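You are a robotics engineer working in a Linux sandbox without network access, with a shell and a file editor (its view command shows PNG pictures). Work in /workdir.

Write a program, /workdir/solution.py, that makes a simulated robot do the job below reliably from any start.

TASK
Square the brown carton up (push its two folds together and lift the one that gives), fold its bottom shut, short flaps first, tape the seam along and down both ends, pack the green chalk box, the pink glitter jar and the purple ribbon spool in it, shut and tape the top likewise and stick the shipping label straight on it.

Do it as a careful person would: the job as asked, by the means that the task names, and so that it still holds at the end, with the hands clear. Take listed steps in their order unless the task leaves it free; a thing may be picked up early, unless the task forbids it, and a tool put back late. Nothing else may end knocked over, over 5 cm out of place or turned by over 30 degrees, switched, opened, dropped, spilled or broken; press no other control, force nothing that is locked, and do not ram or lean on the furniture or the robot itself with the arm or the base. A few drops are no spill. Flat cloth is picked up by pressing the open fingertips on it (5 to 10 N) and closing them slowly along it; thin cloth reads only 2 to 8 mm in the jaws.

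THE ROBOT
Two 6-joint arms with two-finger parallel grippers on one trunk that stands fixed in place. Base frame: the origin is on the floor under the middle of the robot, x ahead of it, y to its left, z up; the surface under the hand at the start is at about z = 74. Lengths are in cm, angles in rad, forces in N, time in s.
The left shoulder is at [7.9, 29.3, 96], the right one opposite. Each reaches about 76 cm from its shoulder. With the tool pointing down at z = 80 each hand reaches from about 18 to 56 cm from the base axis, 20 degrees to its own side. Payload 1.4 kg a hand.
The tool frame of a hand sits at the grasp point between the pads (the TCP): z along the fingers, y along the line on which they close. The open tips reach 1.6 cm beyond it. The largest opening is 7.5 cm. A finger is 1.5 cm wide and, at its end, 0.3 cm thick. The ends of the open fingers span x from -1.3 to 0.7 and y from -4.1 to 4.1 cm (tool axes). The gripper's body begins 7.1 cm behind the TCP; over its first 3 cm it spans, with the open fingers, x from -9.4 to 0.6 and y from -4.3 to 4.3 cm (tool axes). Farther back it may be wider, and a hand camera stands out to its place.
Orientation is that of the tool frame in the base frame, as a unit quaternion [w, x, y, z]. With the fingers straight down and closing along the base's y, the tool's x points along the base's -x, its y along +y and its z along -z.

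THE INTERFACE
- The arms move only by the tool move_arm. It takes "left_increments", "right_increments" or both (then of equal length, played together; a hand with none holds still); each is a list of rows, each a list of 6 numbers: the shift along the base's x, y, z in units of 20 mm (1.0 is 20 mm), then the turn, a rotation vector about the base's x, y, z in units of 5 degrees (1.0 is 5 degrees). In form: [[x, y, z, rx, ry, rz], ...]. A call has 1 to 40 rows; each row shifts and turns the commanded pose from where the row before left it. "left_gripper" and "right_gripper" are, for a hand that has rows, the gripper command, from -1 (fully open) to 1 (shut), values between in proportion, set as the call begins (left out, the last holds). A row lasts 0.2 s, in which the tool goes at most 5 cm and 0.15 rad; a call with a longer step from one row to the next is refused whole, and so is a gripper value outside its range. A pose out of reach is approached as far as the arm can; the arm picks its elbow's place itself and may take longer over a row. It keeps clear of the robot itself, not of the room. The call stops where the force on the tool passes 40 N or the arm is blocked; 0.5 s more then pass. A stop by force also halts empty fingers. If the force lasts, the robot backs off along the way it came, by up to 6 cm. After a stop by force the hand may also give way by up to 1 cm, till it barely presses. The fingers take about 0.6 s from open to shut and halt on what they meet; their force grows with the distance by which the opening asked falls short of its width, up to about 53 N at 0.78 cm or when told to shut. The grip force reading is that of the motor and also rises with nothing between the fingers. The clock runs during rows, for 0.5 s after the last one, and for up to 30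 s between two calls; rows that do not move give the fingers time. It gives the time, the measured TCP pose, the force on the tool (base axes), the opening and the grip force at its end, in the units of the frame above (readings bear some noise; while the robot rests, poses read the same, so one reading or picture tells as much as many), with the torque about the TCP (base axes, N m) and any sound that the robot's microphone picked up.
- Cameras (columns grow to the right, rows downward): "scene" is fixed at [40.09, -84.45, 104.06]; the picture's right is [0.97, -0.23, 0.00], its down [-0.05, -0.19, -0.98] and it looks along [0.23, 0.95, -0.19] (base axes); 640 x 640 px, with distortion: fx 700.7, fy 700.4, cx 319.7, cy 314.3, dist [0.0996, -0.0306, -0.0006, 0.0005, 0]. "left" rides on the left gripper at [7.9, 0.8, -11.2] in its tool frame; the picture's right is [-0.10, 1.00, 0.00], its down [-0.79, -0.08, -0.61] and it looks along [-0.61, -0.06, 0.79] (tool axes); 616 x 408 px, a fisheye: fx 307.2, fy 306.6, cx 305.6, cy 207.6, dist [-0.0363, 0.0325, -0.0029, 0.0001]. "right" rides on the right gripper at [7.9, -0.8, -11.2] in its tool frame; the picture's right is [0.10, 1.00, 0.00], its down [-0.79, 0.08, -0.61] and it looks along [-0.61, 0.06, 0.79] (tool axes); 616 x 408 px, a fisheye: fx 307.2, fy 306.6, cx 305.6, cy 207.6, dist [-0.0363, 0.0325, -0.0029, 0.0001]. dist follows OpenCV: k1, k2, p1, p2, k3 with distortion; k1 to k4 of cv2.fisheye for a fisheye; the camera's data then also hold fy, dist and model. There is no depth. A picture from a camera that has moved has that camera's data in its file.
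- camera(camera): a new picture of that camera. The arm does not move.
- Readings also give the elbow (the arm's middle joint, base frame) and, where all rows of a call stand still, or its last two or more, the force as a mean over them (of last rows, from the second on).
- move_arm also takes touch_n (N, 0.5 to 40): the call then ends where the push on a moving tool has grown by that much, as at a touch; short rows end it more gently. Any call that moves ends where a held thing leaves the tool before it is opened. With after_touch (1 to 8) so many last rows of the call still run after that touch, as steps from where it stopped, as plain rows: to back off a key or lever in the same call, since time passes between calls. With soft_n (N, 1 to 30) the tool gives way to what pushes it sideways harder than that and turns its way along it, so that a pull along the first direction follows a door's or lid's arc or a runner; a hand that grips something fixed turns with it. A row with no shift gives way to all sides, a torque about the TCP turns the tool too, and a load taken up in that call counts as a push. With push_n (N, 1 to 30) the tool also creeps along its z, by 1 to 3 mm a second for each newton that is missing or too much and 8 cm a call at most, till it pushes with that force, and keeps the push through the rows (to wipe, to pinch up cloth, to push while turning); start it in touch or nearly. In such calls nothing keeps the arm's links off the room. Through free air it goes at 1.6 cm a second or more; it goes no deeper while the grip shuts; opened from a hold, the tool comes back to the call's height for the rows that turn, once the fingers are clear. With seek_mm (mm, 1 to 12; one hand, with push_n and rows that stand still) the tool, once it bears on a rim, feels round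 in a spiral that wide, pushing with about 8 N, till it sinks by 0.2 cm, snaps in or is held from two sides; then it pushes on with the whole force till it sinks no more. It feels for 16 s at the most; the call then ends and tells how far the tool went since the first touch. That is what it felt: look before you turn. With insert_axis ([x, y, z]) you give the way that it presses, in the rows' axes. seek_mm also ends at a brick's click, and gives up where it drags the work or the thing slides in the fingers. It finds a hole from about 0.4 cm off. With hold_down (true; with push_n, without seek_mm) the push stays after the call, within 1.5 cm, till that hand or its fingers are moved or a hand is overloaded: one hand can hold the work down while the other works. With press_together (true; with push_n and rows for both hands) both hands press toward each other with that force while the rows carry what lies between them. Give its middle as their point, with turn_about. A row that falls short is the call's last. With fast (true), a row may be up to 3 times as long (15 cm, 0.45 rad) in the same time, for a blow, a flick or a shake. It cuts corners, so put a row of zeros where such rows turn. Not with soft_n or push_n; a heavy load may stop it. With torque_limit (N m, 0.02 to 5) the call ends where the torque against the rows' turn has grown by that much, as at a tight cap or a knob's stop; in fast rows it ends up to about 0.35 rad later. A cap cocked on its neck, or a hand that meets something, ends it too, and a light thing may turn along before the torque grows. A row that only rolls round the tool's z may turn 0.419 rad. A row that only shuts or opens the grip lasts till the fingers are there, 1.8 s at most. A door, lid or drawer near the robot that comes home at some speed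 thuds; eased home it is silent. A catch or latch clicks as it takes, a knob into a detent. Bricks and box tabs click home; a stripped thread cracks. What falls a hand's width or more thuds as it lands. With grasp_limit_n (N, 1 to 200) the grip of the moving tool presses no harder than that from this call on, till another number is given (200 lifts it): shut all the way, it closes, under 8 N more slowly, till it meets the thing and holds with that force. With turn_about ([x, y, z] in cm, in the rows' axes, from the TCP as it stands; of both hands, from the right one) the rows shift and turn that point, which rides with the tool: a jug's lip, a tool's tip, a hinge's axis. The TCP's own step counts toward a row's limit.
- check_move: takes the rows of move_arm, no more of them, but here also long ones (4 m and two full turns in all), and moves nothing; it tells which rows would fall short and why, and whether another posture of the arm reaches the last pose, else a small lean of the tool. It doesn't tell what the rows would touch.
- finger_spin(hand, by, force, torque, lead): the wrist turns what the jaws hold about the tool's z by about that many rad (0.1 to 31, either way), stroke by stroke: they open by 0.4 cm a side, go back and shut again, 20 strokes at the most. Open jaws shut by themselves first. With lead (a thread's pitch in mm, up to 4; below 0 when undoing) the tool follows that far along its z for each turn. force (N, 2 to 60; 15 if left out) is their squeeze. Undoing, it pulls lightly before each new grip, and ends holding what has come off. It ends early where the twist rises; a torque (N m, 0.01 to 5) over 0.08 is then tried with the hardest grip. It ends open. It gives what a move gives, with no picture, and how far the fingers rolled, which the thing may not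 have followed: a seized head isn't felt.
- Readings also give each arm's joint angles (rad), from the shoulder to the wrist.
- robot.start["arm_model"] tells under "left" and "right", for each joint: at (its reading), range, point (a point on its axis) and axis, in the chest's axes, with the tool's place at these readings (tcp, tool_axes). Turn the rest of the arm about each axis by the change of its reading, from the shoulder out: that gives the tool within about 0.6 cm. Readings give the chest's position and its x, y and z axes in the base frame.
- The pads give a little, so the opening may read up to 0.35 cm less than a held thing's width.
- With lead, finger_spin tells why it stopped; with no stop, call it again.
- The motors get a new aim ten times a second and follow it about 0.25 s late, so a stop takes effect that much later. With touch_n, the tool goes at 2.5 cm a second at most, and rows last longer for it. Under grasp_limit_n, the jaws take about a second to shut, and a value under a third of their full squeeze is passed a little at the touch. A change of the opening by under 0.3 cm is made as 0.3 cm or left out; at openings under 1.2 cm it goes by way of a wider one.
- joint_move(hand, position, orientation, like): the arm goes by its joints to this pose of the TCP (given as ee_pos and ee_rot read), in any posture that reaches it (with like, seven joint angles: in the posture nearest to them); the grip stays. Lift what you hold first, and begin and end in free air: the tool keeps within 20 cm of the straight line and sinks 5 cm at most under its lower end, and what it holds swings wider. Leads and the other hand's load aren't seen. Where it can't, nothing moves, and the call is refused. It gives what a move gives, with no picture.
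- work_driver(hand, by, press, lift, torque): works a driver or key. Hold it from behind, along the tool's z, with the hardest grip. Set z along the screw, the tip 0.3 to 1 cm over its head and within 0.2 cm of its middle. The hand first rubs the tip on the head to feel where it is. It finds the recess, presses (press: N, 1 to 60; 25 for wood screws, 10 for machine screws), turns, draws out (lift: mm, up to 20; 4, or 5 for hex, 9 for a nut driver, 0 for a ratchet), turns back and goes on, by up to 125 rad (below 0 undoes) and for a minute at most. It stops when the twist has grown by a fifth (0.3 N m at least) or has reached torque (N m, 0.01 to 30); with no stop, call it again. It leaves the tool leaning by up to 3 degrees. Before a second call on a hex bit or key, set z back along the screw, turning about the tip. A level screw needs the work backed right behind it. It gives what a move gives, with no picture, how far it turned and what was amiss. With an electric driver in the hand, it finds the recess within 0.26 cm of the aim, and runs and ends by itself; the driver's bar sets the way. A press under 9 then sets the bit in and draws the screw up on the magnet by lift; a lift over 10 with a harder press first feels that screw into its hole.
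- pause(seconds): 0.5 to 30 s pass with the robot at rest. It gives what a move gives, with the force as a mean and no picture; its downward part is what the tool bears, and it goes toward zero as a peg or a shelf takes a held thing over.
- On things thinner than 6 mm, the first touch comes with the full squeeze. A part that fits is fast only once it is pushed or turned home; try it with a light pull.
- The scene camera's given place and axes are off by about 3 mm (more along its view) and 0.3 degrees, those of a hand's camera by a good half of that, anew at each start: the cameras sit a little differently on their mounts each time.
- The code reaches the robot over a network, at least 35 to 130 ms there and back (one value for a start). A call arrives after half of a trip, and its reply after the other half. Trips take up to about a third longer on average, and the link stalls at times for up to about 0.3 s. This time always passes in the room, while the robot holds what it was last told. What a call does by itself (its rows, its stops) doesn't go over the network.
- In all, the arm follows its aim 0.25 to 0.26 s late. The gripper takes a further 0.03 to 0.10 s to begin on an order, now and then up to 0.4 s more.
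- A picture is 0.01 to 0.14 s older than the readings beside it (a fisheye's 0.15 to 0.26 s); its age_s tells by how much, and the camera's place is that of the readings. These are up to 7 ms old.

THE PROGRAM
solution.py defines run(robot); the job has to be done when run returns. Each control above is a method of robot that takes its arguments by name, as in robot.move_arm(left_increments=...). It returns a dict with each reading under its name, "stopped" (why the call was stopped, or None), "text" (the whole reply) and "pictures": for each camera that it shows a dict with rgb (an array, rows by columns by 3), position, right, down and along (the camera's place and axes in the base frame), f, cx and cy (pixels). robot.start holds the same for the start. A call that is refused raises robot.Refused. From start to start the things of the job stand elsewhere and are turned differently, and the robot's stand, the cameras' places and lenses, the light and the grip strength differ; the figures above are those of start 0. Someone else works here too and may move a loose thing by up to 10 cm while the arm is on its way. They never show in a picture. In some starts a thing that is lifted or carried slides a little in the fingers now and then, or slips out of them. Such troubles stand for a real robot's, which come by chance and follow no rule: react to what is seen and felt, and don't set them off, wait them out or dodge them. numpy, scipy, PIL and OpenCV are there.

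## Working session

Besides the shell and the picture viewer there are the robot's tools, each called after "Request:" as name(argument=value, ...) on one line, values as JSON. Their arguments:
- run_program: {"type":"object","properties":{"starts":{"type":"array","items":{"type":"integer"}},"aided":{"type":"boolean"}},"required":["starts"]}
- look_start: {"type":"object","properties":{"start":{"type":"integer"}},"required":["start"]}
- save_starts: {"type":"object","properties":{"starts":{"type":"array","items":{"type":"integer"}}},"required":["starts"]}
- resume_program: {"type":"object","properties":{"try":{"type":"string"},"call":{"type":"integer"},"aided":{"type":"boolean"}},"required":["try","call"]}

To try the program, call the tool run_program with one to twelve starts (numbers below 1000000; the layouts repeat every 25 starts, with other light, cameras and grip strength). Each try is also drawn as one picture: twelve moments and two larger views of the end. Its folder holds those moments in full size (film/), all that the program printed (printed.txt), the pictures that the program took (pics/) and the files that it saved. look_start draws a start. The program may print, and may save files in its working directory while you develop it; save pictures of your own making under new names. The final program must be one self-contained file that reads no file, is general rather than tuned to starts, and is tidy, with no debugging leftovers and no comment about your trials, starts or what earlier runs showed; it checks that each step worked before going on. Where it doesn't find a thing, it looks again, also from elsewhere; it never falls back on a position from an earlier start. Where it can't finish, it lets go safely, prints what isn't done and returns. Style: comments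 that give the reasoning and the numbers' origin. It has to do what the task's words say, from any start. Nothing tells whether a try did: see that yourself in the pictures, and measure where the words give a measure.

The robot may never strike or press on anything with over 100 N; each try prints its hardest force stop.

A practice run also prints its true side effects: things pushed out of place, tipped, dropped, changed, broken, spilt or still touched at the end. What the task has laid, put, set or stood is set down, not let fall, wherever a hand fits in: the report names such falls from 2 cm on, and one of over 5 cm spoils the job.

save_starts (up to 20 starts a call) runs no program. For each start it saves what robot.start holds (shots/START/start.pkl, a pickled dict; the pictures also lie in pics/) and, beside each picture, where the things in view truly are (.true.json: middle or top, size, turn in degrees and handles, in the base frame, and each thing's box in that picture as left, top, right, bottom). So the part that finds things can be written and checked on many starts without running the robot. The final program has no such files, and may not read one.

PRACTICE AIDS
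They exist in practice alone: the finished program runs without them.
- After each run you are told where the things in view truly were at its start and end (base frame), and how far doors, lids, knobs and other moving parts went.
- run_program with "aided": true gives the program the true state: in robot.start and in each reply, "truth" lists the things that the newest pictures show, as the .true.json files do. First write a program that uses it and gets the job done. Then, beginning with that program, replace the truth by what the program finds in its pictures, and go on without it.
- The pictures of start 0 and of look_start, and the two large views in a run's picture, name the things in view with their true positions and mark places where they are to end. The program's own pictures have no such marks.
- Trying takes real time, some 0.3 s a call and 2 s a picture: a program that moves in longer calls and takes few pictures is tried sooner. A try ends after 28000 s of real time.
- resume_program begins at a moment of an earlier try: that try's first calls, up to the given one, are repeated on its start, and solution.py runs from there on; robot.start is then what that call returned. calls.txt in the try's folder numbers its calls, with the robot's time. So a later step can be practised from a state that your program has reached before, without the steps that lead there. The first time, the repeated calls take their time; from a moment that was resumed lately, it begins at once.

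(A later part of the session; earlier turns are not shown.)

Request:
run_program(starts=[152,153,154,155,157,158,159,162,163,164,169,172], aided=true)

```text
start 152: the program ran to its end; ended at 207 s after 59 calls; force stops 0; side effects: none; picture: runs/110_start152/film.png
truly, at the start (base frame, cm): brown carton middle [49.3, -11.9, 74.2], turned -75.0 degrees; green chalk box middle [66.6, 2.2, 75.2], turned -16.0 degrees; brown carton inside top [45.0, -13.0, 81.3], turned -75.0 degrees; pink glitter jar middle [49.8, 10.0, 75.8], turned 68.0 degrees; purple ribbon spool middle [52.7, 22.7, 75.4], turned -170.0 degrees; shipping label middle [67.0, 14.9, 81.5], turned -87.0 degrees; brown carton left bottom flap middle [40.6, -11.1, 74.8], turned to 0.0 degrees (shut 90.0, open 0.0); brown carton front bottom flap middle [41.0, -14.1, 74.2], turned to 0.0 degrees (shut 90.0, open 0.0); brown carton left wall middle [48.5, -8.9, 74.8], turned to 2.0 degrees (shut 90.0, open 0.0); brown carton back bottom flap middle [44.7, -27.6, 75.1], turned to 0.0 degrees (shut 90.0, open 0.0); brown carton right bottom flap middle [45.9, -30.4, 74.4], turned to -0.0 degrees (shut 90.0, open 0.0); brown carton back wall middle [53.0, -25.3, 75.1], turned to 178.0 degrees (shut 90.0, open 0.0); brown carton left top flap middle [56.5, -6.8, 74.8], turned to 0.0 degrees (shut 90.0, open 0.0); brown carton front top flap middle [57.7, -9.6, 74.2], turned to 0.0 degrees (shut 90.0, open 0.0); brown carton right wall middle [53.8, -28.3, 74.4], turned to 2.0 degrees (shut 90.0, open 0.0); brown carton back top flap middle [61.4, -23.1, 75.1], turned to 0.0 degrees (shut 90.0, open 0.0)
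truly, at the end (base frame, cm): green chalk box middle [66.6, 2.2, 75.2], turned -16.0 degrees; brown carton inside top [45.0, -13.0, 81.3], turned -75.0 degrees; pink glitter jar middle [43.2, 32.3, 75.8], turned 91.0 degrees; purple ribbon spool middle [52.7, 22.7, 75.4], turned -170.0 degrees; shipping label middle [67.0, 14.9, 81.5], turned -87.0 degrees; brown carton right bottom flap middle [45.9, -30.4, 74.4], turned to -0.0 degrees (shut 90.0, open 0.0); brown carton back bottom flap middle [44.7, -27.6, 75.1], turned to 0.0 degrees (shut 90.0, open 0.0); brown carton right wall middle [53.8, -28.3, 74.4], turned to 2.0 degrees (shut 90.0, open 0.0)
truly, parts that move: brown carton left bottom flap turns from 90 (shut) to 0 (open) degrees: 0 at the start, 0 to 0 on the way, 0 at the end; brown carton front bottom flap turns from 90 (shut) to 0 (open) degrees: 0 at the start, 0 to 0 on the way, 0 at the end; brown carton left wall turns from 90 (shut) to 0 (open) degrees: 2 at the start, 2 to 2 on the way, 2 at the end; brown carton back bottom flap turns from 90 (shut) to 0 (open) degrees: 0 at the start, 0 to 0 on the way, 0 at the end; brown carton right bottom flap turns from 90 (shut) to 0 (open) degrees: -0 at the start, -0 to -0 on the way, -0 at the end; brown carton back wall turns from 90 (shut) to 0 (open) degrees: 178 at the start, 178 to 178 on the way, 178 at the end; brown carton left top flap turns from 90 (shut) to 0 (open) degrees: 0 at the start, 0 to 0 on the way, 0 at the end; brown carton front top flap turns from 90 (shut) to 0 (open) degrees: 0 at the start, 0 to 0 on the way, 0 at the end
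Could not make room: the chalk box is out of reach
Could not make room: the chalk box is out of reach
Could not make room: the chalk box is out of reach
Could not make room: the chalk box is out of reach
Not done: make room, square the carton, stand it up, fold its bottom, tape its bottom, turn it over, pack it, fold its top, tape its top, stick the label on

start 153: the program ran to its end; ended at 1872 s after 968 calls; force stops 0; side effects: none; picture: runs/110_start153/film.png
truly, at the start (base frame, cm): brown carton middle [41.6, -13.3, 74.2], turned -56.0 degrees; green chalk box middle [45.4, 30.8, 75.2], turned 19.0 degrees; brown carton inside top [37.9, -15.9, 81.3], turned -56.0 degrees; pink glitter jar middle [52.0, 6.7, 75.8], turned -33.0 degrees; purple ribbon spool middle [39.3, 5.1, 75.4], turned -56.0 degrees; shipping label middle [60.6, 17.9, 81.5], turned -83.0 degrees; brown carton left bottom flap middle [33.1, -15.5, 74.8], turned to 0.0 degrees (shut 90.0, open 0.0); brown carton front bottom flap middle [34.5, -18.2, 74.2], turned to 0.0 degrees (shut 90.0, open 0.0); brown carton left wall middle [39.9, -10.9, 74.8], turned to 2.0 degrees (shut 90.0, open 0.0); brown carton back bottom flap middle [42.4, -29.8, 75.1], turned to 0.0 degrees (shut 90.0, open 0.0); brown carton left top flap middle [46.7, -6.2, 74.8], turned to 0.0 degrees (shut 90.0, open 0.0); brown carton front top flap middle [48.7, -8.5, 74.2], turned to 0.0 degrees (shut 90.0, open 0.0); brown carton back wall middle [49.5, -24.9, 75.1], turned to 178.0 degrees (shut 90.0, open 0.0); brown carton right bottom flap middle [44.4, -32.0, 74.4], turned to -0.0 degrees (shut 90.0, open 0.0); brown carton right wall middle [51.2, -27.4, 74.4], turned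 to 2.0 degrees (shut 90.0, open 0.0); brown carton back top flap middle [56.6, -20.0, 75.1], turned to 0.0 degrees (shut 90.0, open 0.0)
truly, at the end (base frame, cm): brown carton middle [53.8, -8.6, 79.2], turned -44.0 degrees; shipping label middle [60.6, 17.9, 81.5], turned -83.0 degrees; blue tape gun middle [54.3, -50.0, 76.9], turned 31.0 degrees; brown carton back top flap middle [44.0, -19.2, 87.9], turned to -1.5 degrees (shut 90.0, open 0.0); brown carton back wall middle [44.1, -19.2, 79.2], turned to 91.8 degrees (shut 90.0, open 0.0); brown carton right top flap middle [53.7, -18.6, 84.2], turned to 86.1 degrees (shut 90.0, open 0.0)
truly, parts that move: brown carton left bottom flap turns from 90 (shut) to 0 (open) degrees: 0 at the start, 0 to 146.2 on the way, 89.7 at the end; brown carton front bottom flap turns from 90 (shut) to 0 (open) degrees: 0 at the start, -1.5 to 90.3 on the way, 90 at the end; brown carton left wall turns from 90 (shut) to 0 (open) degrees: 2 at the start, 2 to 135 on the way, 88.2 at the end; brown carton back bottom flap turns from 90 (shut) to 0 (open) degrees: 0 at the start, -15.9 to 90.3 on the way, 90 at the end; brown carton left top flap turns from 90 (shut) to 0 (open) degrees: 0 at the start, 0 to 144.4 on the way, 86.7 at the end; brown carton front top flap turns from 90 (shut) to 0 (open) degrees: 0 at the start, -14.1 to 3.2 on the way, -0.3 at the end; brown carton back wall turns from 90 (shut) to 0 (open) degrees: 178 at the start, 45 to 178 on the way, 91.8 at the end; brown carton right bottom flap turns from 90 (shut) to 0 (open) degrees: -0 at the start, -0.1 to 142.5 on the way, 89.7 at the end
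Could not turn it over: stopped in row 3 (left hand): the arm was blocked (hand on something outside); the commanded pose is now the measured one
Could not fold its top: the flaps do not stay folded
Could not fold its top: the flaps do not stay folded
Could not fold its top: the flaps do not stay folded
Could not fold its top: the flaps do not stay folded
Not done: fold its top, tape its top, stick the label on

start 154: the program ran to its end; ended at 1336 s after 682 calls; force stops 0; side effects: none; picture: runs/110_start154/film.png
truly, at the start (base frame, cm): green chalk box middle [51.5, 4.0, 75.2], turned -89.0 degrees; brown carton inside top [40.2, -10.9, 81.3], turned -110.0 degrees; pink glitter jar middle [28.8, 22.2, 75.8], turned 65.0 degrees; purple ribbon spool middle [59.9, 6.8, 75.4], turned -165.0 degrees; shipping label middle [53.8, 17.5, 81.5], turned -90.0 degrees; brown carton front bottom flap middle [36.2, -9.5, 74.2], turned to 0.0 degrees (shut 90.0, open 0.0); brown carton left bottom flap middle [37.6, -6.8, 74.8], turned to 0.0 degrees (shut 90.0, open 0.0); brown carton back bottom flap middle [31.5, -22.7, 75.1], turned to 0.0 degrees (shut 90.0, open 0.0); brown carton right bottom flap middle [30.9, -25.7, 74.4], turned to -0.0 degrees (shut 90.0, open 0.0); label feeder middle [57.1, 17.5, 77.7], turned -90.0 degrees; brown carton left wall middle [45.4, -9.6, 74.8], turned to 2.0 degrees (shut 90.0, open 0.0); brown carton back wall middle [39.6, -25.6, 75.1], turned to 178.0 degrees (shut 90.0, open 0.0); brown carton right wall middle [38.6, -28.5, 74.4], turned to 2.0 degrees (shut 90.0, open 0.0); brown carton left top flap middle [53.1, -12.4, 74.8], turned to 0.0 degrees (shut 90.0, open 0.0); brown carton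 front top flap middle [52.5, -15.3, 74.2], turned to 0.0 degrees (shut 90.0, open 0.0); brown carton back top flap middle [47.8, -28.5, 75.1], turned to 0.0 degrees (shut 90.0, open 0.0)
truly, at the end (base frame, cm): brown carton middle [55.6, -9.9, 79.2], turned -46.0 degrees; shipping label middle [48.4, -16.6, 84.5], turned -137.0 degrees; blue tape gun middle [47.4, -50.2, 76.9], turned 10.0 degrees; brown carton back wall middle [45.4, -20.1, 79.2], turned to 91.3 degrees (shut 90.0, open 0.0); brown carton back top flap middle [47.9, -17.6, 84.3], turned to 90.1 degrees (shut 90.0, open 0.0)
truly, parts that move: brown carton front bottom flap turns from 90 (shut) to 0 (open) degrees: 0 at the start, -0.9 to 90.4 on the way, 90 at the end; brown carton left bottom flap turns from 90 (shut) to 0 (open) degrees: 0 at the start, 0 to 139.5 on the way, 89.7 at the end; brown carton back bottom flap turns from 90 (shut) to 0 (open) degrees: 0 at the start, -12.1 to 90.3 on the way, 90 at the end; brown carton right bottom flap turns from 90 (shut) to 0 (open) degrees: -0 at the start, -0 to 151.5 on the way, 89.7 at the end; brown carton left wall turns from 90 (shut) to 0 (open) degrees: 2 at the start, 2 to 135 on the way, 88.7 at the end; brown carton back wall turns from 90 (shut) to 0 (open) degrees: 178 at the start, 45 to 178 on the way, 91.3 at the end; brown carton right wall turns from 90 (shut) to 0 (open) degrees: 2 at the start, 2 to 135 on the way, 88.7 at the end; brown carton left top flap turns from 90 (shut) to 0 (open) degrees: 0 at the start, 0 to 147.5 on the way, 89.8 at the end
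The carton is packed, taped and labelled.

start 155: the program ran to its end; ended at 257 s after 91 calls; force stops 0; side effects: none; picture: runs/110_start155/film.png
truly, at the start (base frame, cm): brown carton middle [47.5, -24.0, 74.2], turned -59.0 degrees; green chalk box middle [44.2, 6.1, 75.2], turned -108.0 degrees; brown carton inside top [43.7, -26.3, 81.3], turned -59.0 degrees; pink glitter jar middle [60.5, 11.6, 75.8], turned -144.0 degrees; purple ribbon spool middle [59.3, -3.6, 75.4], turned -135.0 degrees; shipping label middle [70.4, 0.3, 81.5], turned -68.0 degrees; brown carton left bottom flap middle [38.9, -25.7, 74.8], turned to 0.0 degrees (shut 90.0, open 0.0); brown carton front bottom flap middle [40.1, -28.4, 74.2], turned to 0.0 degrees (shut 90.0, open 0.0); brown carton left wall middle [46.0, -21.4, 74.8], turned to 2.0 degrees (shut 90.0, open 0.0); brown carton left top flap middle [53.0, -17.2, 74.8], turned to 0.0 degrees (shut 90.0, open 0.0); brown carton front top flap middle [54.9, -19.6, 74.2], turned to 0.0 degrees (shut 90.0, open 0.0); brown carton back bottom flap middle [47.3, -40.4, 75.1], turned to 0.0 degrees (shut 90.0, open 0.0); brown carton back wall middle [54.7, -36.0, 75.1], turned to 178.0 degrees (shut 90.0, open 0.0); brown carton right bottom flap middle [49.2, -42.8, 74.4], turned to -0.0 degrees (shut 90.0, open 0.0); brown carton right wall middle [56.3, -38.6, 74.4], turned to 2.0 degrees (shut 90.0, open 0.0); brown carton back top flap middle [62.1, -31.6, 75.1], turned to 0.0 degrees (shut 90.0, open 0.0)
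truly, at the end (base frame, cm): brown carton middle [47.5, -24.0, 74.2], turned -59.0 degrees; green chalk box middle [39.8, 22.2, 75.2], turned -119.0 degrees; brown carton inside top [43.7, -26.3, 81.3], turned -59.0 degrees; pink glitter jar middle [60.5, 11.6, 75.8], turned -144.0 degrees; purple ribbon spool middle [50.1, 21.5, 75.4], turned -134.0 degrees; shipping label middle [70.4, 0.3, 81.5], turned -68.0 degrees; brown carton back bottom flap middle [47.3, -40.4, 75.1], turned to 0.0 degrees (shut 90.0, open 0.0); brown carton right bottom flap middle [49.2, -42.8, 74.4], turned to -0.0 degrees (shut 90.0, open 0.0); brown carton front bottom flap middle [40.1, -28.4, 74.2], turned to 0.0 degrees (shut 90.0, open 0.0); brown carton left bottom flap middle [38.9, -25.7, 74.8], turned to 0.0 degrees (shut 90.0, open 0.0); brown carton back wall middle [54.7, -36.0, 75.1], turned to 178.0 degrees (shut 90.0, open 0.0); brown carton right wall middle [56.3, -38.6, 74.4], turned to 2.0 degrees (shut 90.0, open 0.0); blue tape gun middle [59.3, -58.3, 76.9], turned 24.0 degrees; brown carton left wall middle [46.0, -21.4, 74.8], turned to 2.0 degrees (shut 90.0, open 0.0)
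truly, parts that move: brown carton left bottom flap turns from 90 (shut) to 0 (open) degrees: 0 at the start, 0 to 0 on the way, 0 at the end; brown carton front bottom flap turns from 90 (shut) to 0 (open) degrees: 0 at the start, 0 to 0 on the way, 0 at the end; brown carton left wall turns from 90 (shut) to 0 (open) degrees: 2 at the start, 2 to 2 on the way, 2 at the end; brown carton left top flap turns from 90 (shut) to 0 (open) degrees: 0 at the start, 0 to 0 on the way, 0 at the end; brown carton front top flap turns from 90 (shut) to 0 (open) degrees: 0 at the start, 0 to 0 on the way, 0 at the end; brown carton back bottom flap turns from 90 (shut) to 0 (open) degrees: 0 at the start, 0 to 0 on the way, 0 at the end; brown carton back wall turns from 90 (shut) to 0 (open) degrees: 178 at the start, 178 to 178 on the way, 178 at the end; brown carton right bottom flap turns from 90 (shut) to 0 (open) degrees: -0 at the start, -0 to -0 on the way, -0 at the end
Could not make room: stopped in row 3 (left hand): the held thing left the tool; the commanded pose is now the measured one
Could not make room: the glitter jar is out of reach
Could not make room: the glitter jar is out of reach
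Could not make room: the glitter jar is out of reach
Not done: make room, square the carton, stand it up, fold its bottom, tape its bottom, turn it over, pack it, fold its top, tape its top, stick the label on

start 157: the program ran to its end; ended at 605 s after 310 calls; force stops 0; side effects: none; picture: runs/110_start157/film.png
truly, at the start (base frame, cm): brown carton middle [48.0, -12.6, 74.2], turned -67.0 degrees; green chalk box middle [42.2, 16.0, 75.2], turned 45.0 degrees; brown carton inside top [43.9, -14.3, 81.3], turned -67.0 degrees; pink glitter jar middle [42.6, 3.4, 75.8], turned 72.0 degrees; purple ribbon spool middle [55.1, 34.9, 75.4], turned -176.0 degrees; shipping label middle [62.6, 18.6, 81.5], turned -54.0 degrees; brown carton left bottom flap middle [39.3, -13.0, 74.8], turned to 0.0 degrees (shut 90.0, open 0.0); brown carton front bottom flap middle [40.1, -15.9, 74.2], turned to 0.0 degrees (shut 90.0, open 0.0); brown carton left wall middle [46.9, -9.8, 74.8], turned to 2.0 degrees (shut 90.0, open 0.0); brown carton back bottom flap middle [45.4, -28.9, 75.1], turned to 0.0 degrees (shut 90.0, open 0.0); brown carton right bottom flap middle [47.0, -31.5, 74.4], turned to -0.0 degrees (shut 90.0, open 0.0); brown carton back wall middle [53.4, -25.5, 75.1], turned to 178.0 degrees (shut 90.0, open 0.0); brown carton left top flap middle [54.5, -6.7, 74.8], turned to 0.0 degrees (shut 90.0, open 0.0); brown carton front top flap middle [56.0, -9.3, 74.2], turned to 0.0 degrees (shut 90.0, open 0.0); brown carton right wall middle [54.6, -28.3, 74.4], turned to 2.0 degrees (shut 90.0, open 0.0); brown carton back top flap middle [61.4, -22.2, 75.1], turned to 0.0 degrees (shut 90.0, open 0.0)
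truly, at the end (base frame, cm): brown carton middle [49.3, -11.1, 74.2], turned -91.0 degrees; green chalk box middle [37.3, 31.9, 75.2], turned -1.0 degrees; brown carton inside top [44.8, -11.1, 81.3], turned -91.0 degrees; pink glitter jar middle [43.6, 23.9, 75.8], turned 90.0 degrees; purple ribbon spool middle [55.1, 34.9, 75.4], turned -176.0 degrees; shipping label middle [62.6, 18.6, 81.5], turned -54.0 degrees; brown carton right bottom flap middle [40.7, -28.0, 74.4], turned to -0.0 degrees (shut 90.0, open 0.0); brown carton back bottom flap middle [40.4, -25.0, 75.0], turned to 0.5 degrees (shut 90.0, open 0.0); brown carton right wall middle [49.0, -28.2, 74.4], turned to 2.0 degrees (shut 90.0, open 0.0); brown carton back wall middle [49.0, -25.1, 75.1], turned to 178.0 degrees (shut 90.0, open 0.0); brown carton right top flap middle [57.2, -28.3, 74.4], turned to 0.1 degrees (shut 90.0, open 0.0)
truly, parts that move: brown carton left bottom flap turns from 90 (shut) to 0 (open) degrees: 0 at the start, 0 to 0.5 on the way, 0.4 at the end; brown carton front bottom flap turns from 90 (shut) to 0 (open) degrees: 0 at the start, -0.1 to 0 on the way, 0 at the end; brown carton left wall turns from 90 (shut) to 0 (open) degrees: 2 at the start, 2 to 3.7 on the way, 2 at the end; brown carton back bottom flap turns from 90 (shut) to 0 (open) degrees: 0 at the start, 0 to 0.6 on the way, 0.5 at the end; brown carton right bottom flap turns from 90 (shut) to 0 (open) degrees: -0 at the start, -0.1 to -0 on the way, -0 at the end; brown carton back wall turns from 90 (shut) to 0 (open) degrees: 178 at the start, 176.3 to 178 on the way, 178 at the end; brown carton left top flap turns from 90 (shut) to 0 (open) degrees: 0 at the start, 0 to 0.4 on the way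, 0.4 at the end; brown carton front top flap turns from 90 (shut) to 0 (open) degrees: 0 at the start, 0 to 0.1 on the way, 0.1 at the end
Could not find the things: the ribbon spool is not to be found
Could not square the carton: the carton has been moved
Could not square the carton: row 1 (row 1: joint 4 at its end (1 is at the shoulder); short by 0.4 cm and 0.035 rad)
Could not square the carton: row 2 (row 2: joint 4 at its end (1 is at the shoulder); short by 0.7 cm and 0.035 rad)
Could not square the carton: a fingertip rides on the carton
Not done: square the carton, stand it up, fold its bottom, tape its bottom, turn it over, pack it, fold its top, tape its top, stick the label on

start 158: the program ran to its end; ended at 1320 s after 661 calls; force stops 0; side effects: none; picture: runs/110_start158/film.png
truly, at the start (base frame, cm): brown carton middle [47.0, -15.0, 74.2], turned -90.0 degrees; green chalk box middle [43.2, 24.5, 75.2], turned 86.0 degrees; brown carton inside top [42.5, -15.0, 81.3], turned -90.0 degrees; pink glitter jar middle [36.2, 15.4, 75.8], turned -156.0 degrees; purple ribbon spool middle [64.9, 1.5, 75.4], turned -24.0 degrees; shipping label middle [58.8, 12.5, 81.5], turned -90.0 degrees; brown carton front bottom flap middle [38.4, -15.0, 74.2], turned to 0.0 degrees (shut 90.0, open 0.0); brown carton back bottom flap middle [38.4, -29.0, 75.1], turned to 0.0 degrees (shut 90.0, open 0.0); brown carton left bottom flap middle [38.8, -12.0, 74.8], turned to 0.0 degrees (shut 90.0, open 0.0); brown carton right bottom flap middle [38.8, -32.0, 74.4], turned to -0.0 degrees (shut 90.0, open 0.0); brown carton left wall middle [47.0, -12.0, 74.8], turned to 2.0 degrees (shut 90.0, open 0.0); brown carton back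 wall middle [47.0, -29.0, 75.1], turned to 178.0 degrees (shut 90.0, open 0.0); brown carton right wall middle [47.0, -32.0, 74.4], turned to 2.0 degrees (shut 90.0, open 0.0); brown carton left top flap middle [55.2, -12.0, 74.8], turned to 0.0 degrees (shut 90.0, open 0.0); brown carton front top flap middle [55.6, -15.0, 74.2], turned to 0.0 degrees (shut 90.0, open 0.0); brown carton back top flap middle [55.6, -29.0, 75.1], turned to 0.0 degrees (shut 90.0, open 0.0)
truly, at the end (base frame, cm): brown carton middle [53.8, -6.8, 79.2], turned -28.0 degrees; shipping label middle [48.6, -15.3, 84.5], turned -120.0 degrees; blue tape gun middle [52.2, -55.2, 76.9], turned 11.0 degrees; brown carton back wall middle [46.8, -19.3, 79.2], turned to 89.5 degrees (shut 90.0, open 0.0); brown carton back top flap middle [48.5, -16.2, 84.3], turned to 90.2 degrees (shut 90.0, open 0.0)
truly, parts that move: brown carton front bottom flap turns from 90 (shut) to 0 (open) degrees: 0 at the start, -1.5 to 90.3 on the way, 90 at the end; brown carton back bottom flap turns from 90 (shut) to 0 (open) degrees: 0 at the start, -17.5 to 90.3 on the way, 90 at the end; brown carton left bottom flap turns from 90 (shut) to 0 (open) degrees: 0 at the start, 0 to 145 on the way, 89.7 at the end; brown carton right bottom flap turns from 90 (shut) to 0 (open) degrees: -0 at the start, -0 to 138.8 on the way, 89.7 at the end; brown carton left wall turns from 90 (shut) to 0 (open) degrees: 2 at the start, 2 to 134.4 on the way, 90.5 at the end; brown carton back wall turns from 90 (shut) to 0 (open) degrees: 178 at the start, 45.6 to 178 on the way, 89.5 at the end; brown carton right wall turns from 90 (shut) to 0 (open) degrees: 2 at the start, 2 to 91.3 on the way, 90.5 at the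 end; brown carton left top flap turns from 90 (shut) to 0 (open) degrees: 0 at the start, 0 to 130.3 on the way, 89.9 at the end
Could not stick the label on: row 7 (row 7: joint 4 at its end (1 is at the shoulder); short by 0.9 cm and 0.035 rad)
The carton is packed, taped and labelled.

start 159: the program ran to its end; ended at 236 s after 80 calls; force stops 0; side effects: none; picture: runs/110_start159/film.png
truly, at the start (base frame, cm): brown carton middle [50.5, -19.1, 74.2], turned -76.0 degrees; green chalk box middle [48.4, -1.4, 75.2], turned -62.0 degrees; brown carton inside top [46.2, -20.2, 81.3], turned -76.0 degrees; pink glitter jar middle [51.3, 19.7, 75.8], turned 153.0 degrees; purple ribbon spool middle [51.3, 10.7, 75.4], turned 125.0 degrees; shipping label middle [69.1, 12.0, 81.5], turned -67.0 degrees; brown carton left bottom flap middle [41.8, -18.2, 74.8], turned to 0.0 degrees (shut 90.0, open 0.0); brown carton front bottom flap middle [42.1, -21.2, 74.2], turned to 0.0 degrees (shut 90.0, open 0.0); brown carton left wall middle [49.8, -16.2, 74.8], turned to 2.0 degrees (shut 90.0, open 0.0); brown carton back bottom flap middle [45.6, -34.8, 75.1], turned to 0.0 degrees (shut 90.0, open 0.0); brown carton left top flap middle [57.8, -14.2, 74.8], turned to 0.0 degrees (shut 90.0, open 0.0); brown carton right bottom flap middle [46.7, -37.6, 74.4], turned to -0.0 degrees (shut 90.0, open 0.0); brown carton front top flap middle [58.9, -17.0, 74.2], turned to 0.0 degrees (shut 90.0, open 0.0); brown carton back wall middle [53.9, -32.7, 75.1], turned to 178.0 degrees (shut 90.0, open 0.0); brown carton right wall middle [54.7, -35.6, 74.4], turned to 2.0 degrees (shut 90.0, open 0.0); brown carton back top flap middle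 [62.3, -30.5, 75.1], turned to 0.0 degrees (shut 90.0, open 0.0)
truly, at the end (base frame, cm): brown carton middle [50.5, -19.1, 74.2], turned -76.0 degrees; green chalk box middle [48.4, 30.1, 75.2], turned -99.0 degrees; brown carton inside top [46.2, -20.2, 81.3], turned -76.0 degrees; pink glitter jar middle [51.3, 19.7, 75.8], turned 153.0 degrees; purple ribbon spool middle [38.3, 30.8, 75.4], turned 145.0 degrees; shipping label middle [69.1, 12.0, 81.5], turned -67.0 degrees; brown carton right bottom flap middle [46.7, -37.6, 74.4], turned to -0.0 degrees (shut 90.0, open 0.0); brown carton back bottom flap middle [45.6, -34.8, 75.1], turned to 0.0 degrees (shut 90.0, open 0.0); brown carton right wall middle [54.7, -35.6, 74.4], turned to 2.0 degrees (shut 90.0, open 0.0); brown carton back wall middle [53.9, -32.7, 75.1], turned to 178.0 degrees (shut 90.0, open 0.0); brown carton front bottom flap middle [42.1, -21.2, 74.2], turned to 0.0 degrees (shut 90.0, open 0.0); brown carton left bottom flap middle [41.8, -18.2, 74.8], turned to 0.0 degrees (shut 90.0, open 0.0)
truly, parts that move: brown carton left bottom flap turns from 90 (shut) to 0 (open) degrees: 0 at the start, 0 to 0 on the way, 0 at the end; brown carton front bottom flap turns from 90 (shut) to 0 (open) degrees: 0 at the start, 0 to 0 on the way, 0 at the end; brown carton left wall turns from 90 (shut) to 0 (open) degrees: 2 at the start, 2 to 2 on the way, 2 at the end; brown carton back bottom flap turns from 90 (shut) to 0 (open) degrees: 0 at the start, 0 to 0 on the way, 0 at the end; brown carton left top flap turns from 90 (shut) to 0 (open) degrees: 0 at the start, 0 to 0 on the way, 0 at the end; brown carton right bottom flap turns from 90 (shut) to 0 (open) degrees: -0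 at the start, -0 to -0 on the way, -0 at the end; brown carton front top flap turns from 90 (shut) to 0 (open) degrees: 0 at the start, 0 to 0 on the way, 0 at the end; brown carton back wall turns from 90 (shut) to 0 (open) degrees: 178 at the start, 178 to 178 on the way, 178 at the end
Could not make room: the glitter jar is out of reach
Could not make room: the glitter jar is out of reach
Could not make room: the glitter jar is out of reach
Could not make room: the glitter jar is out of reach
Not done: make room, square the carton, stand it up, fold its bottom, tape its bottom, turn it over, pack it, fold its top, tape its top, stick the label on

start 162: the program ran to its end; ended at 1451 s after 738 calls; force stops 0; side effects: none; picture: runs/110_start162/film.png
truly, at the start (base frame, cm): brown carton middle [51.9, -13.6, 74.2], turned -72.0 degrees; green chalk box middle [41.7, 4.7, 75.2], turned 95.0 degrees; brown carton inside top [47.7, -14.9, 81.3], turned -72.0 degrees; pink glitter jar middle [57.4, 10.4, 75.8], turned 72.0 degrees; purple ribbon spool middle [50.0, 10.2, 75.4], turned -180.0 degrees; shipping label middle [65.9, 15.2, 81.5], turned -79.0 degrees; brown carton left bottom flap middle [43.2, -13.3, 74.8], turned to 0.0 degrees (shut 90.0, open 0.0); brown carton front bottom flap middle [43.7, -16.2, 74.2], turned to 0.0 degrees (shut 90.0, open 0.0); brown carton left wall middle [51.0, -10.7, 74.8], turned to 2.0 degrees (shut 90.0, open 0.0); brown carton back bottom flap middle [48.1, -29.5, 75.1], turned to 0.0 degrees (shut 90.0, open 0.0); brown carton right bottom flap middle [49.4, -32.3, 74.4], turned to -0.0 degrees (shut 90.0, open 0.0); brown carton left top flap middle [58.8, -8.1, 74.8], turned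 to 0.0 degrees (shut 90.0, open 0.0); brown carton back wall middle [56.3, -26.8, 75.1], turned to 178.0 degrees (shut 90.0, open 0.0); brown carton front top flap middle [60.1, -10.9, 74.2], turned to 0.0 degrees (shut 90.0, open 0.0); brown carton right wall middle [57.2, -29.7, 74.4], turned to 2.0 degrees (shut 90.0, open 0.0); brown carton back top flap middle [64.5, -24.2, 75.1], turned to 0.0 degrees (shut 90.0, open 0.0)
truly, at the end (base frame, cm): brown carton middle [55.8, -10.7, 79.2], turned -51.0 degrees; shipping label middle [47.9, -17.2, 84.5], turned -142.0 degrees; blue tape gun middle [56.5, -54.4, 76.9], turned 12.0 degrees; brown carton back wall middle [44.8, -19.9, 79.2], turned to 91.0 degrees (shut 90.0, open 0.0); brown carton back top flap middle [47.5, -17.7, 84.3], turned to 90.1 degrees (shut 90.0, open 0.0)
truly, parts that move: brown carton left bottom flap turns from 90 (shut) to 0 (open) degrees: 0 at the start, 0 to 147.2 on the way, 89.7 at the end; brown carton front bottom flap turns from 90 (shut) to 0 (open) degrees: 0 at the start, -1.5 to 90.3 on the way, 90 at the end; brown carton left wall turns from 90 (shut) to 0 (open) degrees: 2 at the start, 2 to 135 on the way, 89 at the end; brown carton back bottom flap turns from 90 (shut) to 0 (open) degrees: 0 at the start, -9.7 to 90.3 on the way, 90 at the end; brown carton right bottom flap turns from 90 (shut) to 0 (open) degrees: -0 at the start, -0 to 143.6 on the way, 89.7 at the end; brown carton left top flap turns from 90 (shut) to 0 (open) degrees: 0 at the start, 0 to 145 on the way, 89.8 at the end; brown carton back wall turns from 90 (shut) to 0 (open) degrees: 178 at the start, 45 to 178 on the way, 91 at the end; brown carton front top flap turns from 90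 (shut) to 0 (open) degrees: 0 at the start, 0 to 89.9 on the way, 89.8 at the end
The carton is packed, taped and labelled.

start 163: the program ran to its end; ended at 1235 s after 614 calls; force stops 0; side effects: none; picture: runs/110_start163/film.png
truly, at the start (base frame, cm): brown carton middle [49.2, -5.8, 74.2], turned -96.0 degrees; green chalk box middle [39.5, 16.3, 75.2], turned -33.0 degrees; brown carton inside top [44.7, -5.3, 81.3], turned -96.0 degrees; pink glitter jar middle [52.9, 12.9, 75.8], turned 92.0 degrees; purple ribbon spool middle [38.4, 30.0, 75.4], turned -95.0 degrees; shipping label middle [56.2, 27.0, 81.5], turned -70.0 degrees; brown carton back bottom flap middle [39.2, -18.8, 75.1], turned to 0.0 degrees (shut 90.0, open 0.0); brown carton front bottom flap middle [40.6, -4.9, 74.2], turned to 0.0 degrees (shut 90.0, open 0.0); brown carton left bottom flap middle [41.3, -1.9, 74.8], turned to 0.0 degrees (shut 90.0, open 0.0); brown carton right bottom flap middle [39.2, -21.8, 74.4], turned to -0.0 degrees (shut 90.0, open 0.0); brown carton back wall middle [47.7, -19.7, 75.1], turned to 178.0 degrees (shut 90.0, open 0.0); brown carton left wall middle [49.5, -2.8, 74.8], turned to 2.0 degrees (shut 90.0, open 0.0); brown carton back top flap middle [56.3, -20.6, 75.1], turned to 0.0 degrees (shut 90.0, open 0.0); brown carton front top flap middle [57.8, -6.7, 74.2], turned to 0.0 degrees (shut 90.0, open 0.0); brown carton left top flap middle [57.7, -3.6, 74.8], turned to 0.0 degrees (shut 90.0, open 0.0)
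truly, at the end (base frame, cm): brown carton middle [57.2, -10.1, 79.2], turned -43.0 degrees; shipping label middle [49.8, -17.9, 84.5], turned -135.0 degrees; blue tape gun middle [50.5, -45.7, 76.9], turned -9.0 degrees; brown carton back wall middle [47.5, -20.7, 79.2], turned to 90.9 degrees (shut 90.0, open 0.0); brown carton back top flap middle [50.0, -18.1, 84.3], turned to 90.1 degrees (shut 90.0, open 0.0); label feeder middle [59.3, 28.1, 77.7], turned -70.0 degrees
truly, parts that move: brown carton back bottom flap turns from 90 (shut) to 0 (open) degrees: 0 at the start, -11.9 to 90.3 on the way, 90 at the end; brown carton front bottom flap turns from 90 (shut) to 0 (open) degrees: 0 at the start, -1.7 to 90.3 on the way, 90 at the end; brown carton left bottom flap turns from 90 (shut) to 0 (open) degrees: 0 at the start, 0 to 144.7 on the way, 89.7 at the end; brown carton right bottom flap turns from 90 (shut) to 0 (open) degrees: -0 at the start, -0 to 137.4 on the way, 89.7 at the end; brown carton back wall turns from 90 (shut) to 0 (open) degrees: 178 at the start, 45 to 178 on the way, 90.9 at the end; brown carton left wall turns from 90 (shut) to 0 (open) degrees: 2 at the start, 2 to 135 on the way, 89.1 at the end; brown carton back top flap turns from 90 (shut) to 0 (open) degrees: 0 at the start, -1.7 to 90.3 on the way, 90.1 at the end; brown carton front top flap turns from 90 (shut) to 0 (open) degrees: 0 at the start, -26.7 to 90.3 on the way, 90.2 at the end
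The carton is packed, taped and labelled.

start 164: the program ran to its end; ended at 1319 s after 668 calls; force stops 0; side effects: none; picture: runs/110_start164/film.png
truly, at the start (base frame, cm): brown carton middle [41.2, -15.8, 74.2], turned -72.0 degrees; green chalk box middle [34.2, 16.4, 75.2], turned -81.0 degrees; brown carton inside top [37.0, -17.1, 81.3], turned -72.0 degrees; pink glitter jar middle [35.8, 3.2, 75.8], turned 148.0 degrees; purple ribbon spool middle [43.5, 8.4, 75.4], turned 171.0 degrees; shipping label middle [58.5, 9.5, 81.5], turned -84.0 degrees; brown carton left bottom flap middle [32.5, -15.5, 74.8], turned to 0.0 degrees (shut 90.0, open 0.0); brown carton front bottom flap middle [33.0, -18.4, 74.2], turned to 0.0 degrees (shut 90.0, open 0.0); brown carton left wall middle [40.3, -12.9, 74.8], turned to 2.0 degrees (shut 90.0, open 0.0); brown carton back bottom flap middle [37.3, -31.7, 75.1], turned to 0.0 degrees (shut 90.0, open 0.0); brown carton left top flap middle [48.1, -10.4, 74.8], turned to 0.0 degrees (shut 90.0, open 0.0); brown carton back wall middle [45.5, -29.1, 75.1], turned to 178.0 degrees (shut 90.0, open 0.0); brown carton right bottom flap middle [38.6, -34.5, 74.4], turned to -0.0 degrees (shut 90.0, open 0.0); brown carton front top flap middle [49.4, -13.1, 74.2], turned to 0.0 degrees (shut 90.0, open 0.0); brown carton right wall middle [46.5, -32.0, 74.4], turned to 2.0 degrees (shut 90.0, open 0.0); label feeder middle [61.8, 9.8, 77.7], turned -84.0 degrees
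truly, at the end (base frame, cm): brown carton middle [55.7, -10.5, 79.2], turned -48.0 degrees; shipping label middle [47.7, -17.5, 84.5], turned -139.0 degrees; blue tape gun middle [46.5, -59.5, 76.9], turned 24.0 degrees; brown carton back wall middle [45.0, -20.1, 79.2], turned to 90.5 degrees (shut 90.0, open 0.0); brown carton back top flap middle [47.7, -17.7, 84.3], turned to 90.1 degrees (shut 90.0, open 0.0); brown carton right top flap middle [54.7, -20.3, 83.9], turned to 89.8 degrees (shut 90.0, open 0.0)
truly, parts that move: brown carton left bottom flap turns from 90 (shut) to 0 (open) degrees: 0 at the start, 0 to 146.4 on the way, 89.7 at the end; brown carton front bottom flap turns from 90 (shut) to 0 (open) degrees: 0 at the start, -1.5 to 90.3 on the way, 90 at the end; brown carton left wall turns from 90 (shut) to 0 (open) degrees: 2 at the start, 2 to 134.3 on the way, 89.5 at the end; brown carton back bottom flap turns from 90 (shut) to 0 (open) degrees: 0 at the start, -16.8 to 90.3 on the way, 90 at the end; brown carton left top flap turns from 90 (shut) to 0 (open) degrees: 0 at the start, 0 to 147.3 on the way, 89.8 at the end; brown carton back wall turns from 90 (shut) to 0 (open) degrees: 178 at the start, 45.7 to 178 on the way, 90.5 at the end; brown carton right bottom flap turns from 90 (shut) to 0 (open) degrees: -0 at the start, -0 to 140 on the way, 89.7 at the end; brown carton front top flap turns from 90 (shut) to 0 (open) degrees: 0 at the start, 0 to 89.8 on the way, 89.8 at the end
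The carton is packed, taped and labelled.

start 169: the program ran to its end; ended at 1331 s after 656 calls; force stops 0; side effects: none; picture: runs/110_start169/film.png
truly, at the start (base frame, cm): brown carton middle [36.7, -6.5, 74.2], turned -87.0 degrees; green chalk box middle [42.1, 11.0, 75.2], turned -14.0 degrees; brown carton inside top [32.3, -6.7, 81.3], turned -87.0 degrees; pink glitter jar middle [35.6, 20.8, 75.8], turned -18.0 degrees; purple ribbon spool middle [32.4, 32.1, 75.4], turned 57.0 degrees; shipping label middle [55.8, 14.0, 81.5], turned -104.0 degrees; brown carton left bottom flap middle [28.4, -3.9, 74.8], turned to 0.0 degrees (shut 90.0, open 0.0); brown carton front bottom flap middle [28.1, -6.9, 74.2], turned to 0.0 degrees (shut 90.0, open 0.0); brown carton left wall middle [36.6, -3.5, 74.8], turned to 2.0 degrees (shut 90.0, open 0.0); brown carton back bottom flap middle [28.7, -20.9, 75.1], turned to 0.0 degrees (shut 90.0, open 0.0); brown carton left top flap middle [44.8, -3.2, 74.8], turned to 0.0 degrees (shut 90.0, open 0.0); brown carton back wall middle [37.4, -20.5, 75.1], turned to 178.0 degrees (shut 90.0, open 0.0); brown carton front top flap middle [45.4, -6.1, 74.2], turned to 0.0 degrees (shut 90.0, open 0.0); brown carton right bottom flap middle [29.3, -23.9, 74.4], turned to -0.0 degrees (shut 90.0, open 0.0); brown carton right wall middle [37.5, -23.5, 74.4], turned to 2.0 degrees (shut 90.0, open 0.0); brown carton back top flap middle [46.0, -20.1, 75.1], turned to 0.0 degrees (shut 90.0, open 0.0)
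truly, at the end (base frame, cm): brown carton middle [55.1, -10.8, 79.2], turned -45.0 degrees; shipping label middle [47.9, -18.6, 84.5], turned -136.0 degrees; blue tape gun middle [46.8, -47.5, 76.9], turned 1.0 degrees; brown carton back wall middle [45.4, -21.4, 79.2], turned to 92.5 degrees (shut 90.0, open 0.0); brown carton back top flap middle [47.9, -18.9, 84.3], turned to 90.1 degrees (shut 90.0, open 0.0)
truly, parts that move: brown carton left bottom flap turns from 90 (shut) to 0 (open) degrees: 0 at the start, 0 to 145.8 on the way, 89.7 at the end; brown carton front bottom flap turns from 90 (shut) to 0 (open) degrees: 0 at the start, -2 to 90.3 on the way, 90 at the end; brown carton left wall turns from 90 (shut) to 0 (open) degrees: 2 at the start, 2 to 135 on the way, 87.5 at the end; brown carton back bottom flap turns from 90 (shut) to 0 (open) degrees: 0 at the start, -18.2 to 90.3 on the way, 90 at the end; brown carton left top flap turns from 90 (shut) to 0 (open) degrees: 0 at the start, 0 to 145.4 on the way, 89.9 at the end; brown carton back wall turns from 90 (shut) to 0 (open) degrees: 178 at the start, 45 to 178 on the way, 92.5 at the end; brown carton front top flap turns from 90 (shut) to 0 (open) degrees: 0 at the start, 0 to 90.3 on the way, 90.2 at the end; brown carton right bottom flap turns from 90 (shut) to 0 (open) degrees: -0 at the start, -0 to 148.1 on the way, 89.7 at the end
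The carton is packed, taped and labelled.

start 172: the program ran to its end; ended at 1271 s after 639 calls; force stops 0; side effects: none; picture: runs/110_start172/film.png
truly, at the start (base frame, cm): brown carton middle [51.5, -22.5, 74.2], turned -109.0 degrees; green chalk box middle [35.0, 1.4, 75.2], turned 178.0 degrees; brown carton inside top [47.3, -21.1, 81.3], turned -109.0 degrees; pink glitter jar middle [45.3, 5.6, 75.8], turned 76.0 degrees; purple ribbon spool middle [49.6, -4.6, 75.4], turned -148.0 degrees; shipping label middle [62.6, 4.2, 81.5], turned -73.0 degrees; brown carton back bottom flap middle [38.8, -33.0, 75.1], turned to 0.0 degrees (shut 90.0, open 0.0); brown carton right bottom flap middle [38.2, -36.0, 74.4], turned to -0.0 degrees (shut 90.0, open 0.0); brown carton front bottom flap middle [43.3, -19.7, 74.2], turned to 0.0 degrees (shut 90.0, open 0.0); brown carton left bottom flap middle [44.6, -17.0, 74.8], turned to 0.0 degrees (shut 90.0, open 0.0); brown carton back wall middle [47.0, -35.8, 75.1], turned to 178.0 degrees (shut 90.0, open 0.0); brown carton right wall middle [46.1, -38.6, 74.4], turned to 2.0 degrees (shut 90.0, open 0.0); brown carton left wall middle [52.5, -19.6, 74.8], turned to 2.0 degrees (shut 90.0, open 0.0); brown carton back top flap middle [55.2, -38.5, 75.1], turned to 0.0 degrees (shut 90.0, open 0.0); brown carton right top flap middle [53.9, -41.2, 74.4], turned to -0.0 degrees (shut 90.0, open 0.0); brown carton front top flap middle [59.7, -25.3, 74.2], turned to 0.0 degrees (shut 90.0, open 0.0)
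truly, at the end (base frame, cm): brown carton middle [54.9, -9.3, 79.2], turned -45.0 degrees; shipping label middle [46.7, -16.9, 84.5], turned -135.0 degrees; blue tape gun middle [47.4, -65.3, 76.9], turned 23.0 degrees; brown carton back wall middle [45.2, -19.9, 79.2], turned to 92.5 degrees (shut 90.0, open 0.0); brown carton back top flap middle [47.7, -17.4, 84.3], turned to 90.1 degrees (shut 90.0, open 0.0)
truly, parts that move: brown carton back bottom flap turns from 90 (shut) to 0 (open) degrees: 0 at the start, -26.6 to 90.3 on the way, 90 at the end; brown carton right bottom flap turns from 90 (shut) to 0 (open) degrees: -0 at the start, -0 to 149.6 on the way, 89.7 at the end; brown carton front bottom flap turns from 90 (shut) to 0 (open) degrees: 0 at the start, -1.5 to 90.3 on the way, 90 at the end; brown carton left bottom flap turns from 90 (shut) to 0 (open) degrees: 0 at the start, 0 to 146.3 on the way, 89.7 at the end; brown carton back wall turns from 90 (shut) to 0 (open) degrees: 178 at the start, 45 to 178 on the way, 92.5 at the end; brown carton right wall turns from 90 (shut) to 0 (open) degrees: 2 at the start, 2 to 135 on the way, 87.5 at the end; brown carton left wall turns from 90 (shut) to 0 (open) degrees: 2 at the start, 2 to 135 on the way, 87.5 at the end; brown carton back top flap turns from 90 (shut) to 0 (open) degrees: 0 at the start, -1.7 to 90.3 on the way, 90.1 at the end
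The carton is packed, taped and labelled.
```

```bash
cd /workdir; for s in 152 155 159; do echo "#### $s"; grep -v "^  *!!" runs/110_start$s/log.txt | cut -c1-200 | head -48; done
```

```text
#### 152
  sees flat carton [ 49.5 -18.4 108.3] 0.81 3
calibration 19 0.46 [ 50.5 -18.3 105.8]
  sees leaflet [ 86.7 -23.    0.9] 0.64 20
  sees feeder [66.3 15.2  4.6] 0.81 20
  sees gun [ 81.8 -51.6  20.2] 0.73 20
  sees chalk box [ 66.    2.6 -14.8] 0.7 20
  sees ribbon spool [51.9 23.   0. ] 0.61 20
  sees glitter jar [48.9  9.9  0. ] 0.56 20
offset [-0.6  0.3  0. ]
CKPT 1 39 76.9
===== 1 make room
  place to fold and tape [ 50.5 -13.  137. ] 1.08
  place to fold and tape [ 51. -16. 137.] 1.15
  place to pack [42.  0. 70.] -0.67
  stand 23 78 right [105, -1]
  place to square the carton [ 48. -16.  92.] 0.86
  CPU 39 30.43 MB 423
  hover 41 glitter jar [-0.1  0.1  0. ] 0.59
      err -0.5 -0.1 
  hover 44 glitter jar [-0.  -0.1  0. ] 0.56
      err -0.6 -0.0 
#45 glitter jar l tip 48.8 10.3 75.8 lag -0.1 0.1 -0.1 (0 0 -1) F (1 0 1) g 4.5
    glitter jar in box 28.1 1.1 11.3 tilt 0 in hand 0.1 0.1 1.7
  moves glitter jar left [48.7 10.   0. ] [42. 32. 20.] 3
TROUBLE the chalk box is out of reach ['clear_item:grip = take_item(rig, side, name, MOVING', 'take_item:grip = close_in(rig, side, name, choose,', 'close_in:grip = choose(rig.things[name])', 'choose:
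  place to fold and tape [ 50.5 -13.  137. ] 1.08
  place to fold and tape [ 51. -16. 137.] 1.15
  place to pack [42.  0. 70.] -0.59
  stand 23 78 right [105, -1]
  place to square the carton [ 48. -16.  92.] 0.94
TROUBLE the chalk box is out of reach ['clear_item:grip = take_item(rig, side, name, MOVING', 'take_item:grip = close_in(rig, side, name, choose,', 'close_in:grip = choose(rig.things[name])', 'choose:
  CPU 56 22.69 MB 423
  place to fold and tape [ 50.5 -13.  137. ] 1.08
  place to fold and tape [ 51. -16. 137.] 1.15
  place to pack [42.  0. 70.] -0.59
  stand 23 78 right [105, -1]
  place to square the carton [ 48. -16.  92.] 0.94
TROUBLE the chalk box is out of reach ['clear_item:grip = take_item(rig, side, name, MOVING', 'take_item:grip = close_in(rig, side, name, choose,', 'close_in:grip = choose(rig.things[name])', 'choose:
  CPU 57 20.47 MB 423
  place to fold and tape [ 50.5 -13.  137. ] 1.08
  place to fold and tape [ 51. -16. 137.] 1.15
  place to pack [42.  0. 70.] -0.59
  stand 23 78 right [105, -1]
  place to square the carton [ 48. -16.  92.] 0.94
TROUBLE the chalk box is out of reach ['clear_item:grip = take_item(rig, side, name, MOVING', 'take_item:grip = close_in(rig, side, name, choose,', 'close_in:grip = choose(rig.things[name])', 'choose:
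  CPU 58 20.33 MB 423
CKPT 12 59 206.7
===== 12 END
#### 155
  sees flat carton [ 50.9 -29.1 122.5] 0.88 3
calibration 19 0.45 [ 50.5 -29.6 120.2]
  sees leaflet [ 80.1 -30.8   5.2] 0.62 20
  sees feeder [70.3  0.4 21.6] 0.77 20
  sees gun [ 73.8 -58.2  19.2] 0.7 20
  sees chalk box [44.3  6.6 70.2] 0.63 20
  sees ribbon spool [59.2 -3.4  0. ] 0.55 20
  sees glitter jar [ 81.  -40.6   0. ] 0.43 20
offset [-0.6  0.3  0. ]
CKPT 1 40 77.3
===== 1 make room
  place to fold and tape [ 46.5 -14.5 137. ] 1.16
  place to fold and tape [ 51.  -17.5 137. ] 1.06
  place to pack [40.  2. 70.] 0.53
  stand 29 86 right [105, -1]
  place to square the carton [ 42. -16.  92.] 0.7
  CPU 40 30.93 MB 425
  hover 42 chalk box [-0.5  0.2  0.3] 0.78
      err -0.1 0.4 yaw -1.5
  hover 45 chalk box [-0.3 -0.2 -0.1] 0.82
      err -0.4 0.6 yaw -1.6
#46 chalk box l tip 44.5 8.4 74.3 lag -0.2 0.1 -0.4 (0 0 0) F (-2 2 1) g 5.22
    chalk box in box 35.0 0.5 17.5 tilt 0 in hand -1.8 -0.8 0.0
  STOP 47 stopped in row 3 (left hand): the held thing left the tool; the commanded pose is now the measured one
TROUBLE stopped in row 3 (left hand): the held thing left the tool; the commanded pose is now the measured one ['clear_item:grip = take_item(rig, side, name, MOVING', 'take_item:rise(rig, side, 6)', '
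  place to fold and tape [ 46.5 -14.5 137. ] 1.16
  place to fold and tape [ 51.  -17.5 137. ] 1.06
  place to pack [40.  2. 70.] 0.52
  stand 29 86 right [105, -1]
  place to square the carton [ 42. -16.  92.] 0.7
  CPU 49 21.0 MB 425
  hover 51 chalk box [ 2.7  0.4 -2. ] 0.77
      err -0.1 0.6 yaw -1.6
  sees chalk box [44.4  8.7 68.2] 0.7 2
  hover 57 chalk box [-0.1 -0.   0.1] 0.74
      err -0.2 0.6 yaw -1.7
  hover 60 chalk box [-0.2 -0.1 -0.3] 0.8
      err -0.4 0.7 yaw -2.0
#61 chalk box l tip 45.2 10.8 74.6 lag -0.1 0.1 -0.2 (0 0 0) F (-2 2 2) g 5.18
    chalk box in box 36.9 0.5 19.2 tilt 0 in hand -1.8 -0.8 0.3
  moves chalk box left [44.4  8.6 68.3] [40. 22. 60.] 3
  hover 71 ribbon spool [-0. -0.  0.] 0.59
      err -0.4 0.1 
  hover 77 ribbon spool [-0.3  0.1  0. ] 0.54
      err -0.2 0.0 
#78 ribbon spool l tip 59.4 -3.7 74.6 lag -0.1 -0.0 -0.3 (0 0 0) F (-6 4 2) g 5.02
    ribbon spool in box 18.2 1.0 25.6 tilt 0 in hand 0.1 -0.3 0.5
  moves ribbon spool left [59.2 -3.4  0. ] [50. 22.  0.] 3
#### 159
  sees flat carton [ 52.4 -24.8 106.6] 0.86 3
calibration 20 0.45 [ 51.2 -25.9 104.4]
  sees leaflet [ 75.9 -21.7  12.3] 0.64 20
  sees feeder [67.9 11.5 25.3] 0.65 20
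  sees gun [ 80.5 -66.1 -15.7] 0.67 20
  sees chalk box [ 47.7  -1.4 117.2] 0.68 20
  sees ribbon spool [50.5 10.5  0. ] 0.73 20
  sees glitter jar [ 77.5 -31.6   0. ] 0.41 20
offset [-0.9  0.1  0. ]
CKPT 1 39 73.2
===== 1 make room
  place to fold and tape [ 46.5 -13.  137. ] 1.12
  place to fold and tape [ 50.  -14.5 137. ] 1.12
  place to pack [40.  0. 70.] 0.93
  stand 26 90 left [135, 1]
  place to square the carton [ 45. -25.  81.] 0.78
  CPU 39 32.8 MB 424
  hover 41 ribbon spool [ 0.2 -0.   0. ] 0.66
      err 0.1 0.5 
  hover 47 ribbon spool [ 0.1 -0.1  0. ] 0.61
      err 0.0 0.6 
#48 ribbon spool l tip 50.7 10.4 75.0 lag -0.2 -0.2 -0.1 (0 0 0) F (-2 2 1) g 4.97
    ribbon spool in box 36.0 0.7 13.2 tilt 0 in hand 0.1 -0.7 1.2
  moves ribbon spool left [50.8 10.5  0. ] [38. 30. 20.] 3
  hover 59 chalk box [-0.2  0.1  1.1] 0.78
      err -0.4 0.1 yaw 0.3
  hover 65 chalk box [-0.2 -0.   0.4] 0.85
      err -0.5 0.1 yaw 0.7
#66 chalk box l tip 46.6 0.3 74.5 lag -0.1 -0.1 -0.4 (0 0 0) F (3 -1 1) g 5.19
    chalk box in box 24.7 0.6 7.2 tilt 0 in hand -1.9 -0.3 1.0
  moves chalk box left [ 47.8  -1.6 118.3] [48. 30. 80.] 3
TROUBLE the glitter jar is out of reach ['clear_item:grip = take_item(rig, side, name, MOVING', 'take_item:grip = close_in(rig, side, name, choose,', 'close_in:grip = choose(rig.things[name])', 'choos
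  place to fold and tape [ 46.5 -13.  137. ] 1.2
  place to fold and tape [ 50.  -14.5 137. ] 1.2
  place to pack [40.  0. 70.] 1.09
  stand 23 90 left [135, 1]
  place to square the carton [ 48. -22.  81.] 0.91
TROUBLE the glitter jar is out of reach ['clear_item:grip = take_item(rig, side, name, MOVING', 'take_item:grip = close_in(rig, side, name, choose,', 'close_in:grip = choose(rig.things[name])', 'choos
  CPU 77 25.45 MB 424
  place to fold and tape [ 46.5 -13.  137. ] 1.2
  place to fold and tape [ 50.  -14.5 137. ] 1.2
  place to pack [40.  0. 70.] 1.09
  stand 23 90 left [135, 1]
  place to square the carton [ 48. -22.  81.] 0.91
TROUBLE the glitter jar is out of reach ['clear_item:grip = take_item(rig, side, name, MOVING', 'take_item:grip = close_in(rig, side, name, choose,', 'close_in:grip = choose(rig.things[name])', 'choos
  CPU 78 22.73 MB 424
  place to fold and tape [ 46.5 -13.  137. ] 1.2
  place to fold and tape [ 50.  -14.5 137. ] 1.2
```

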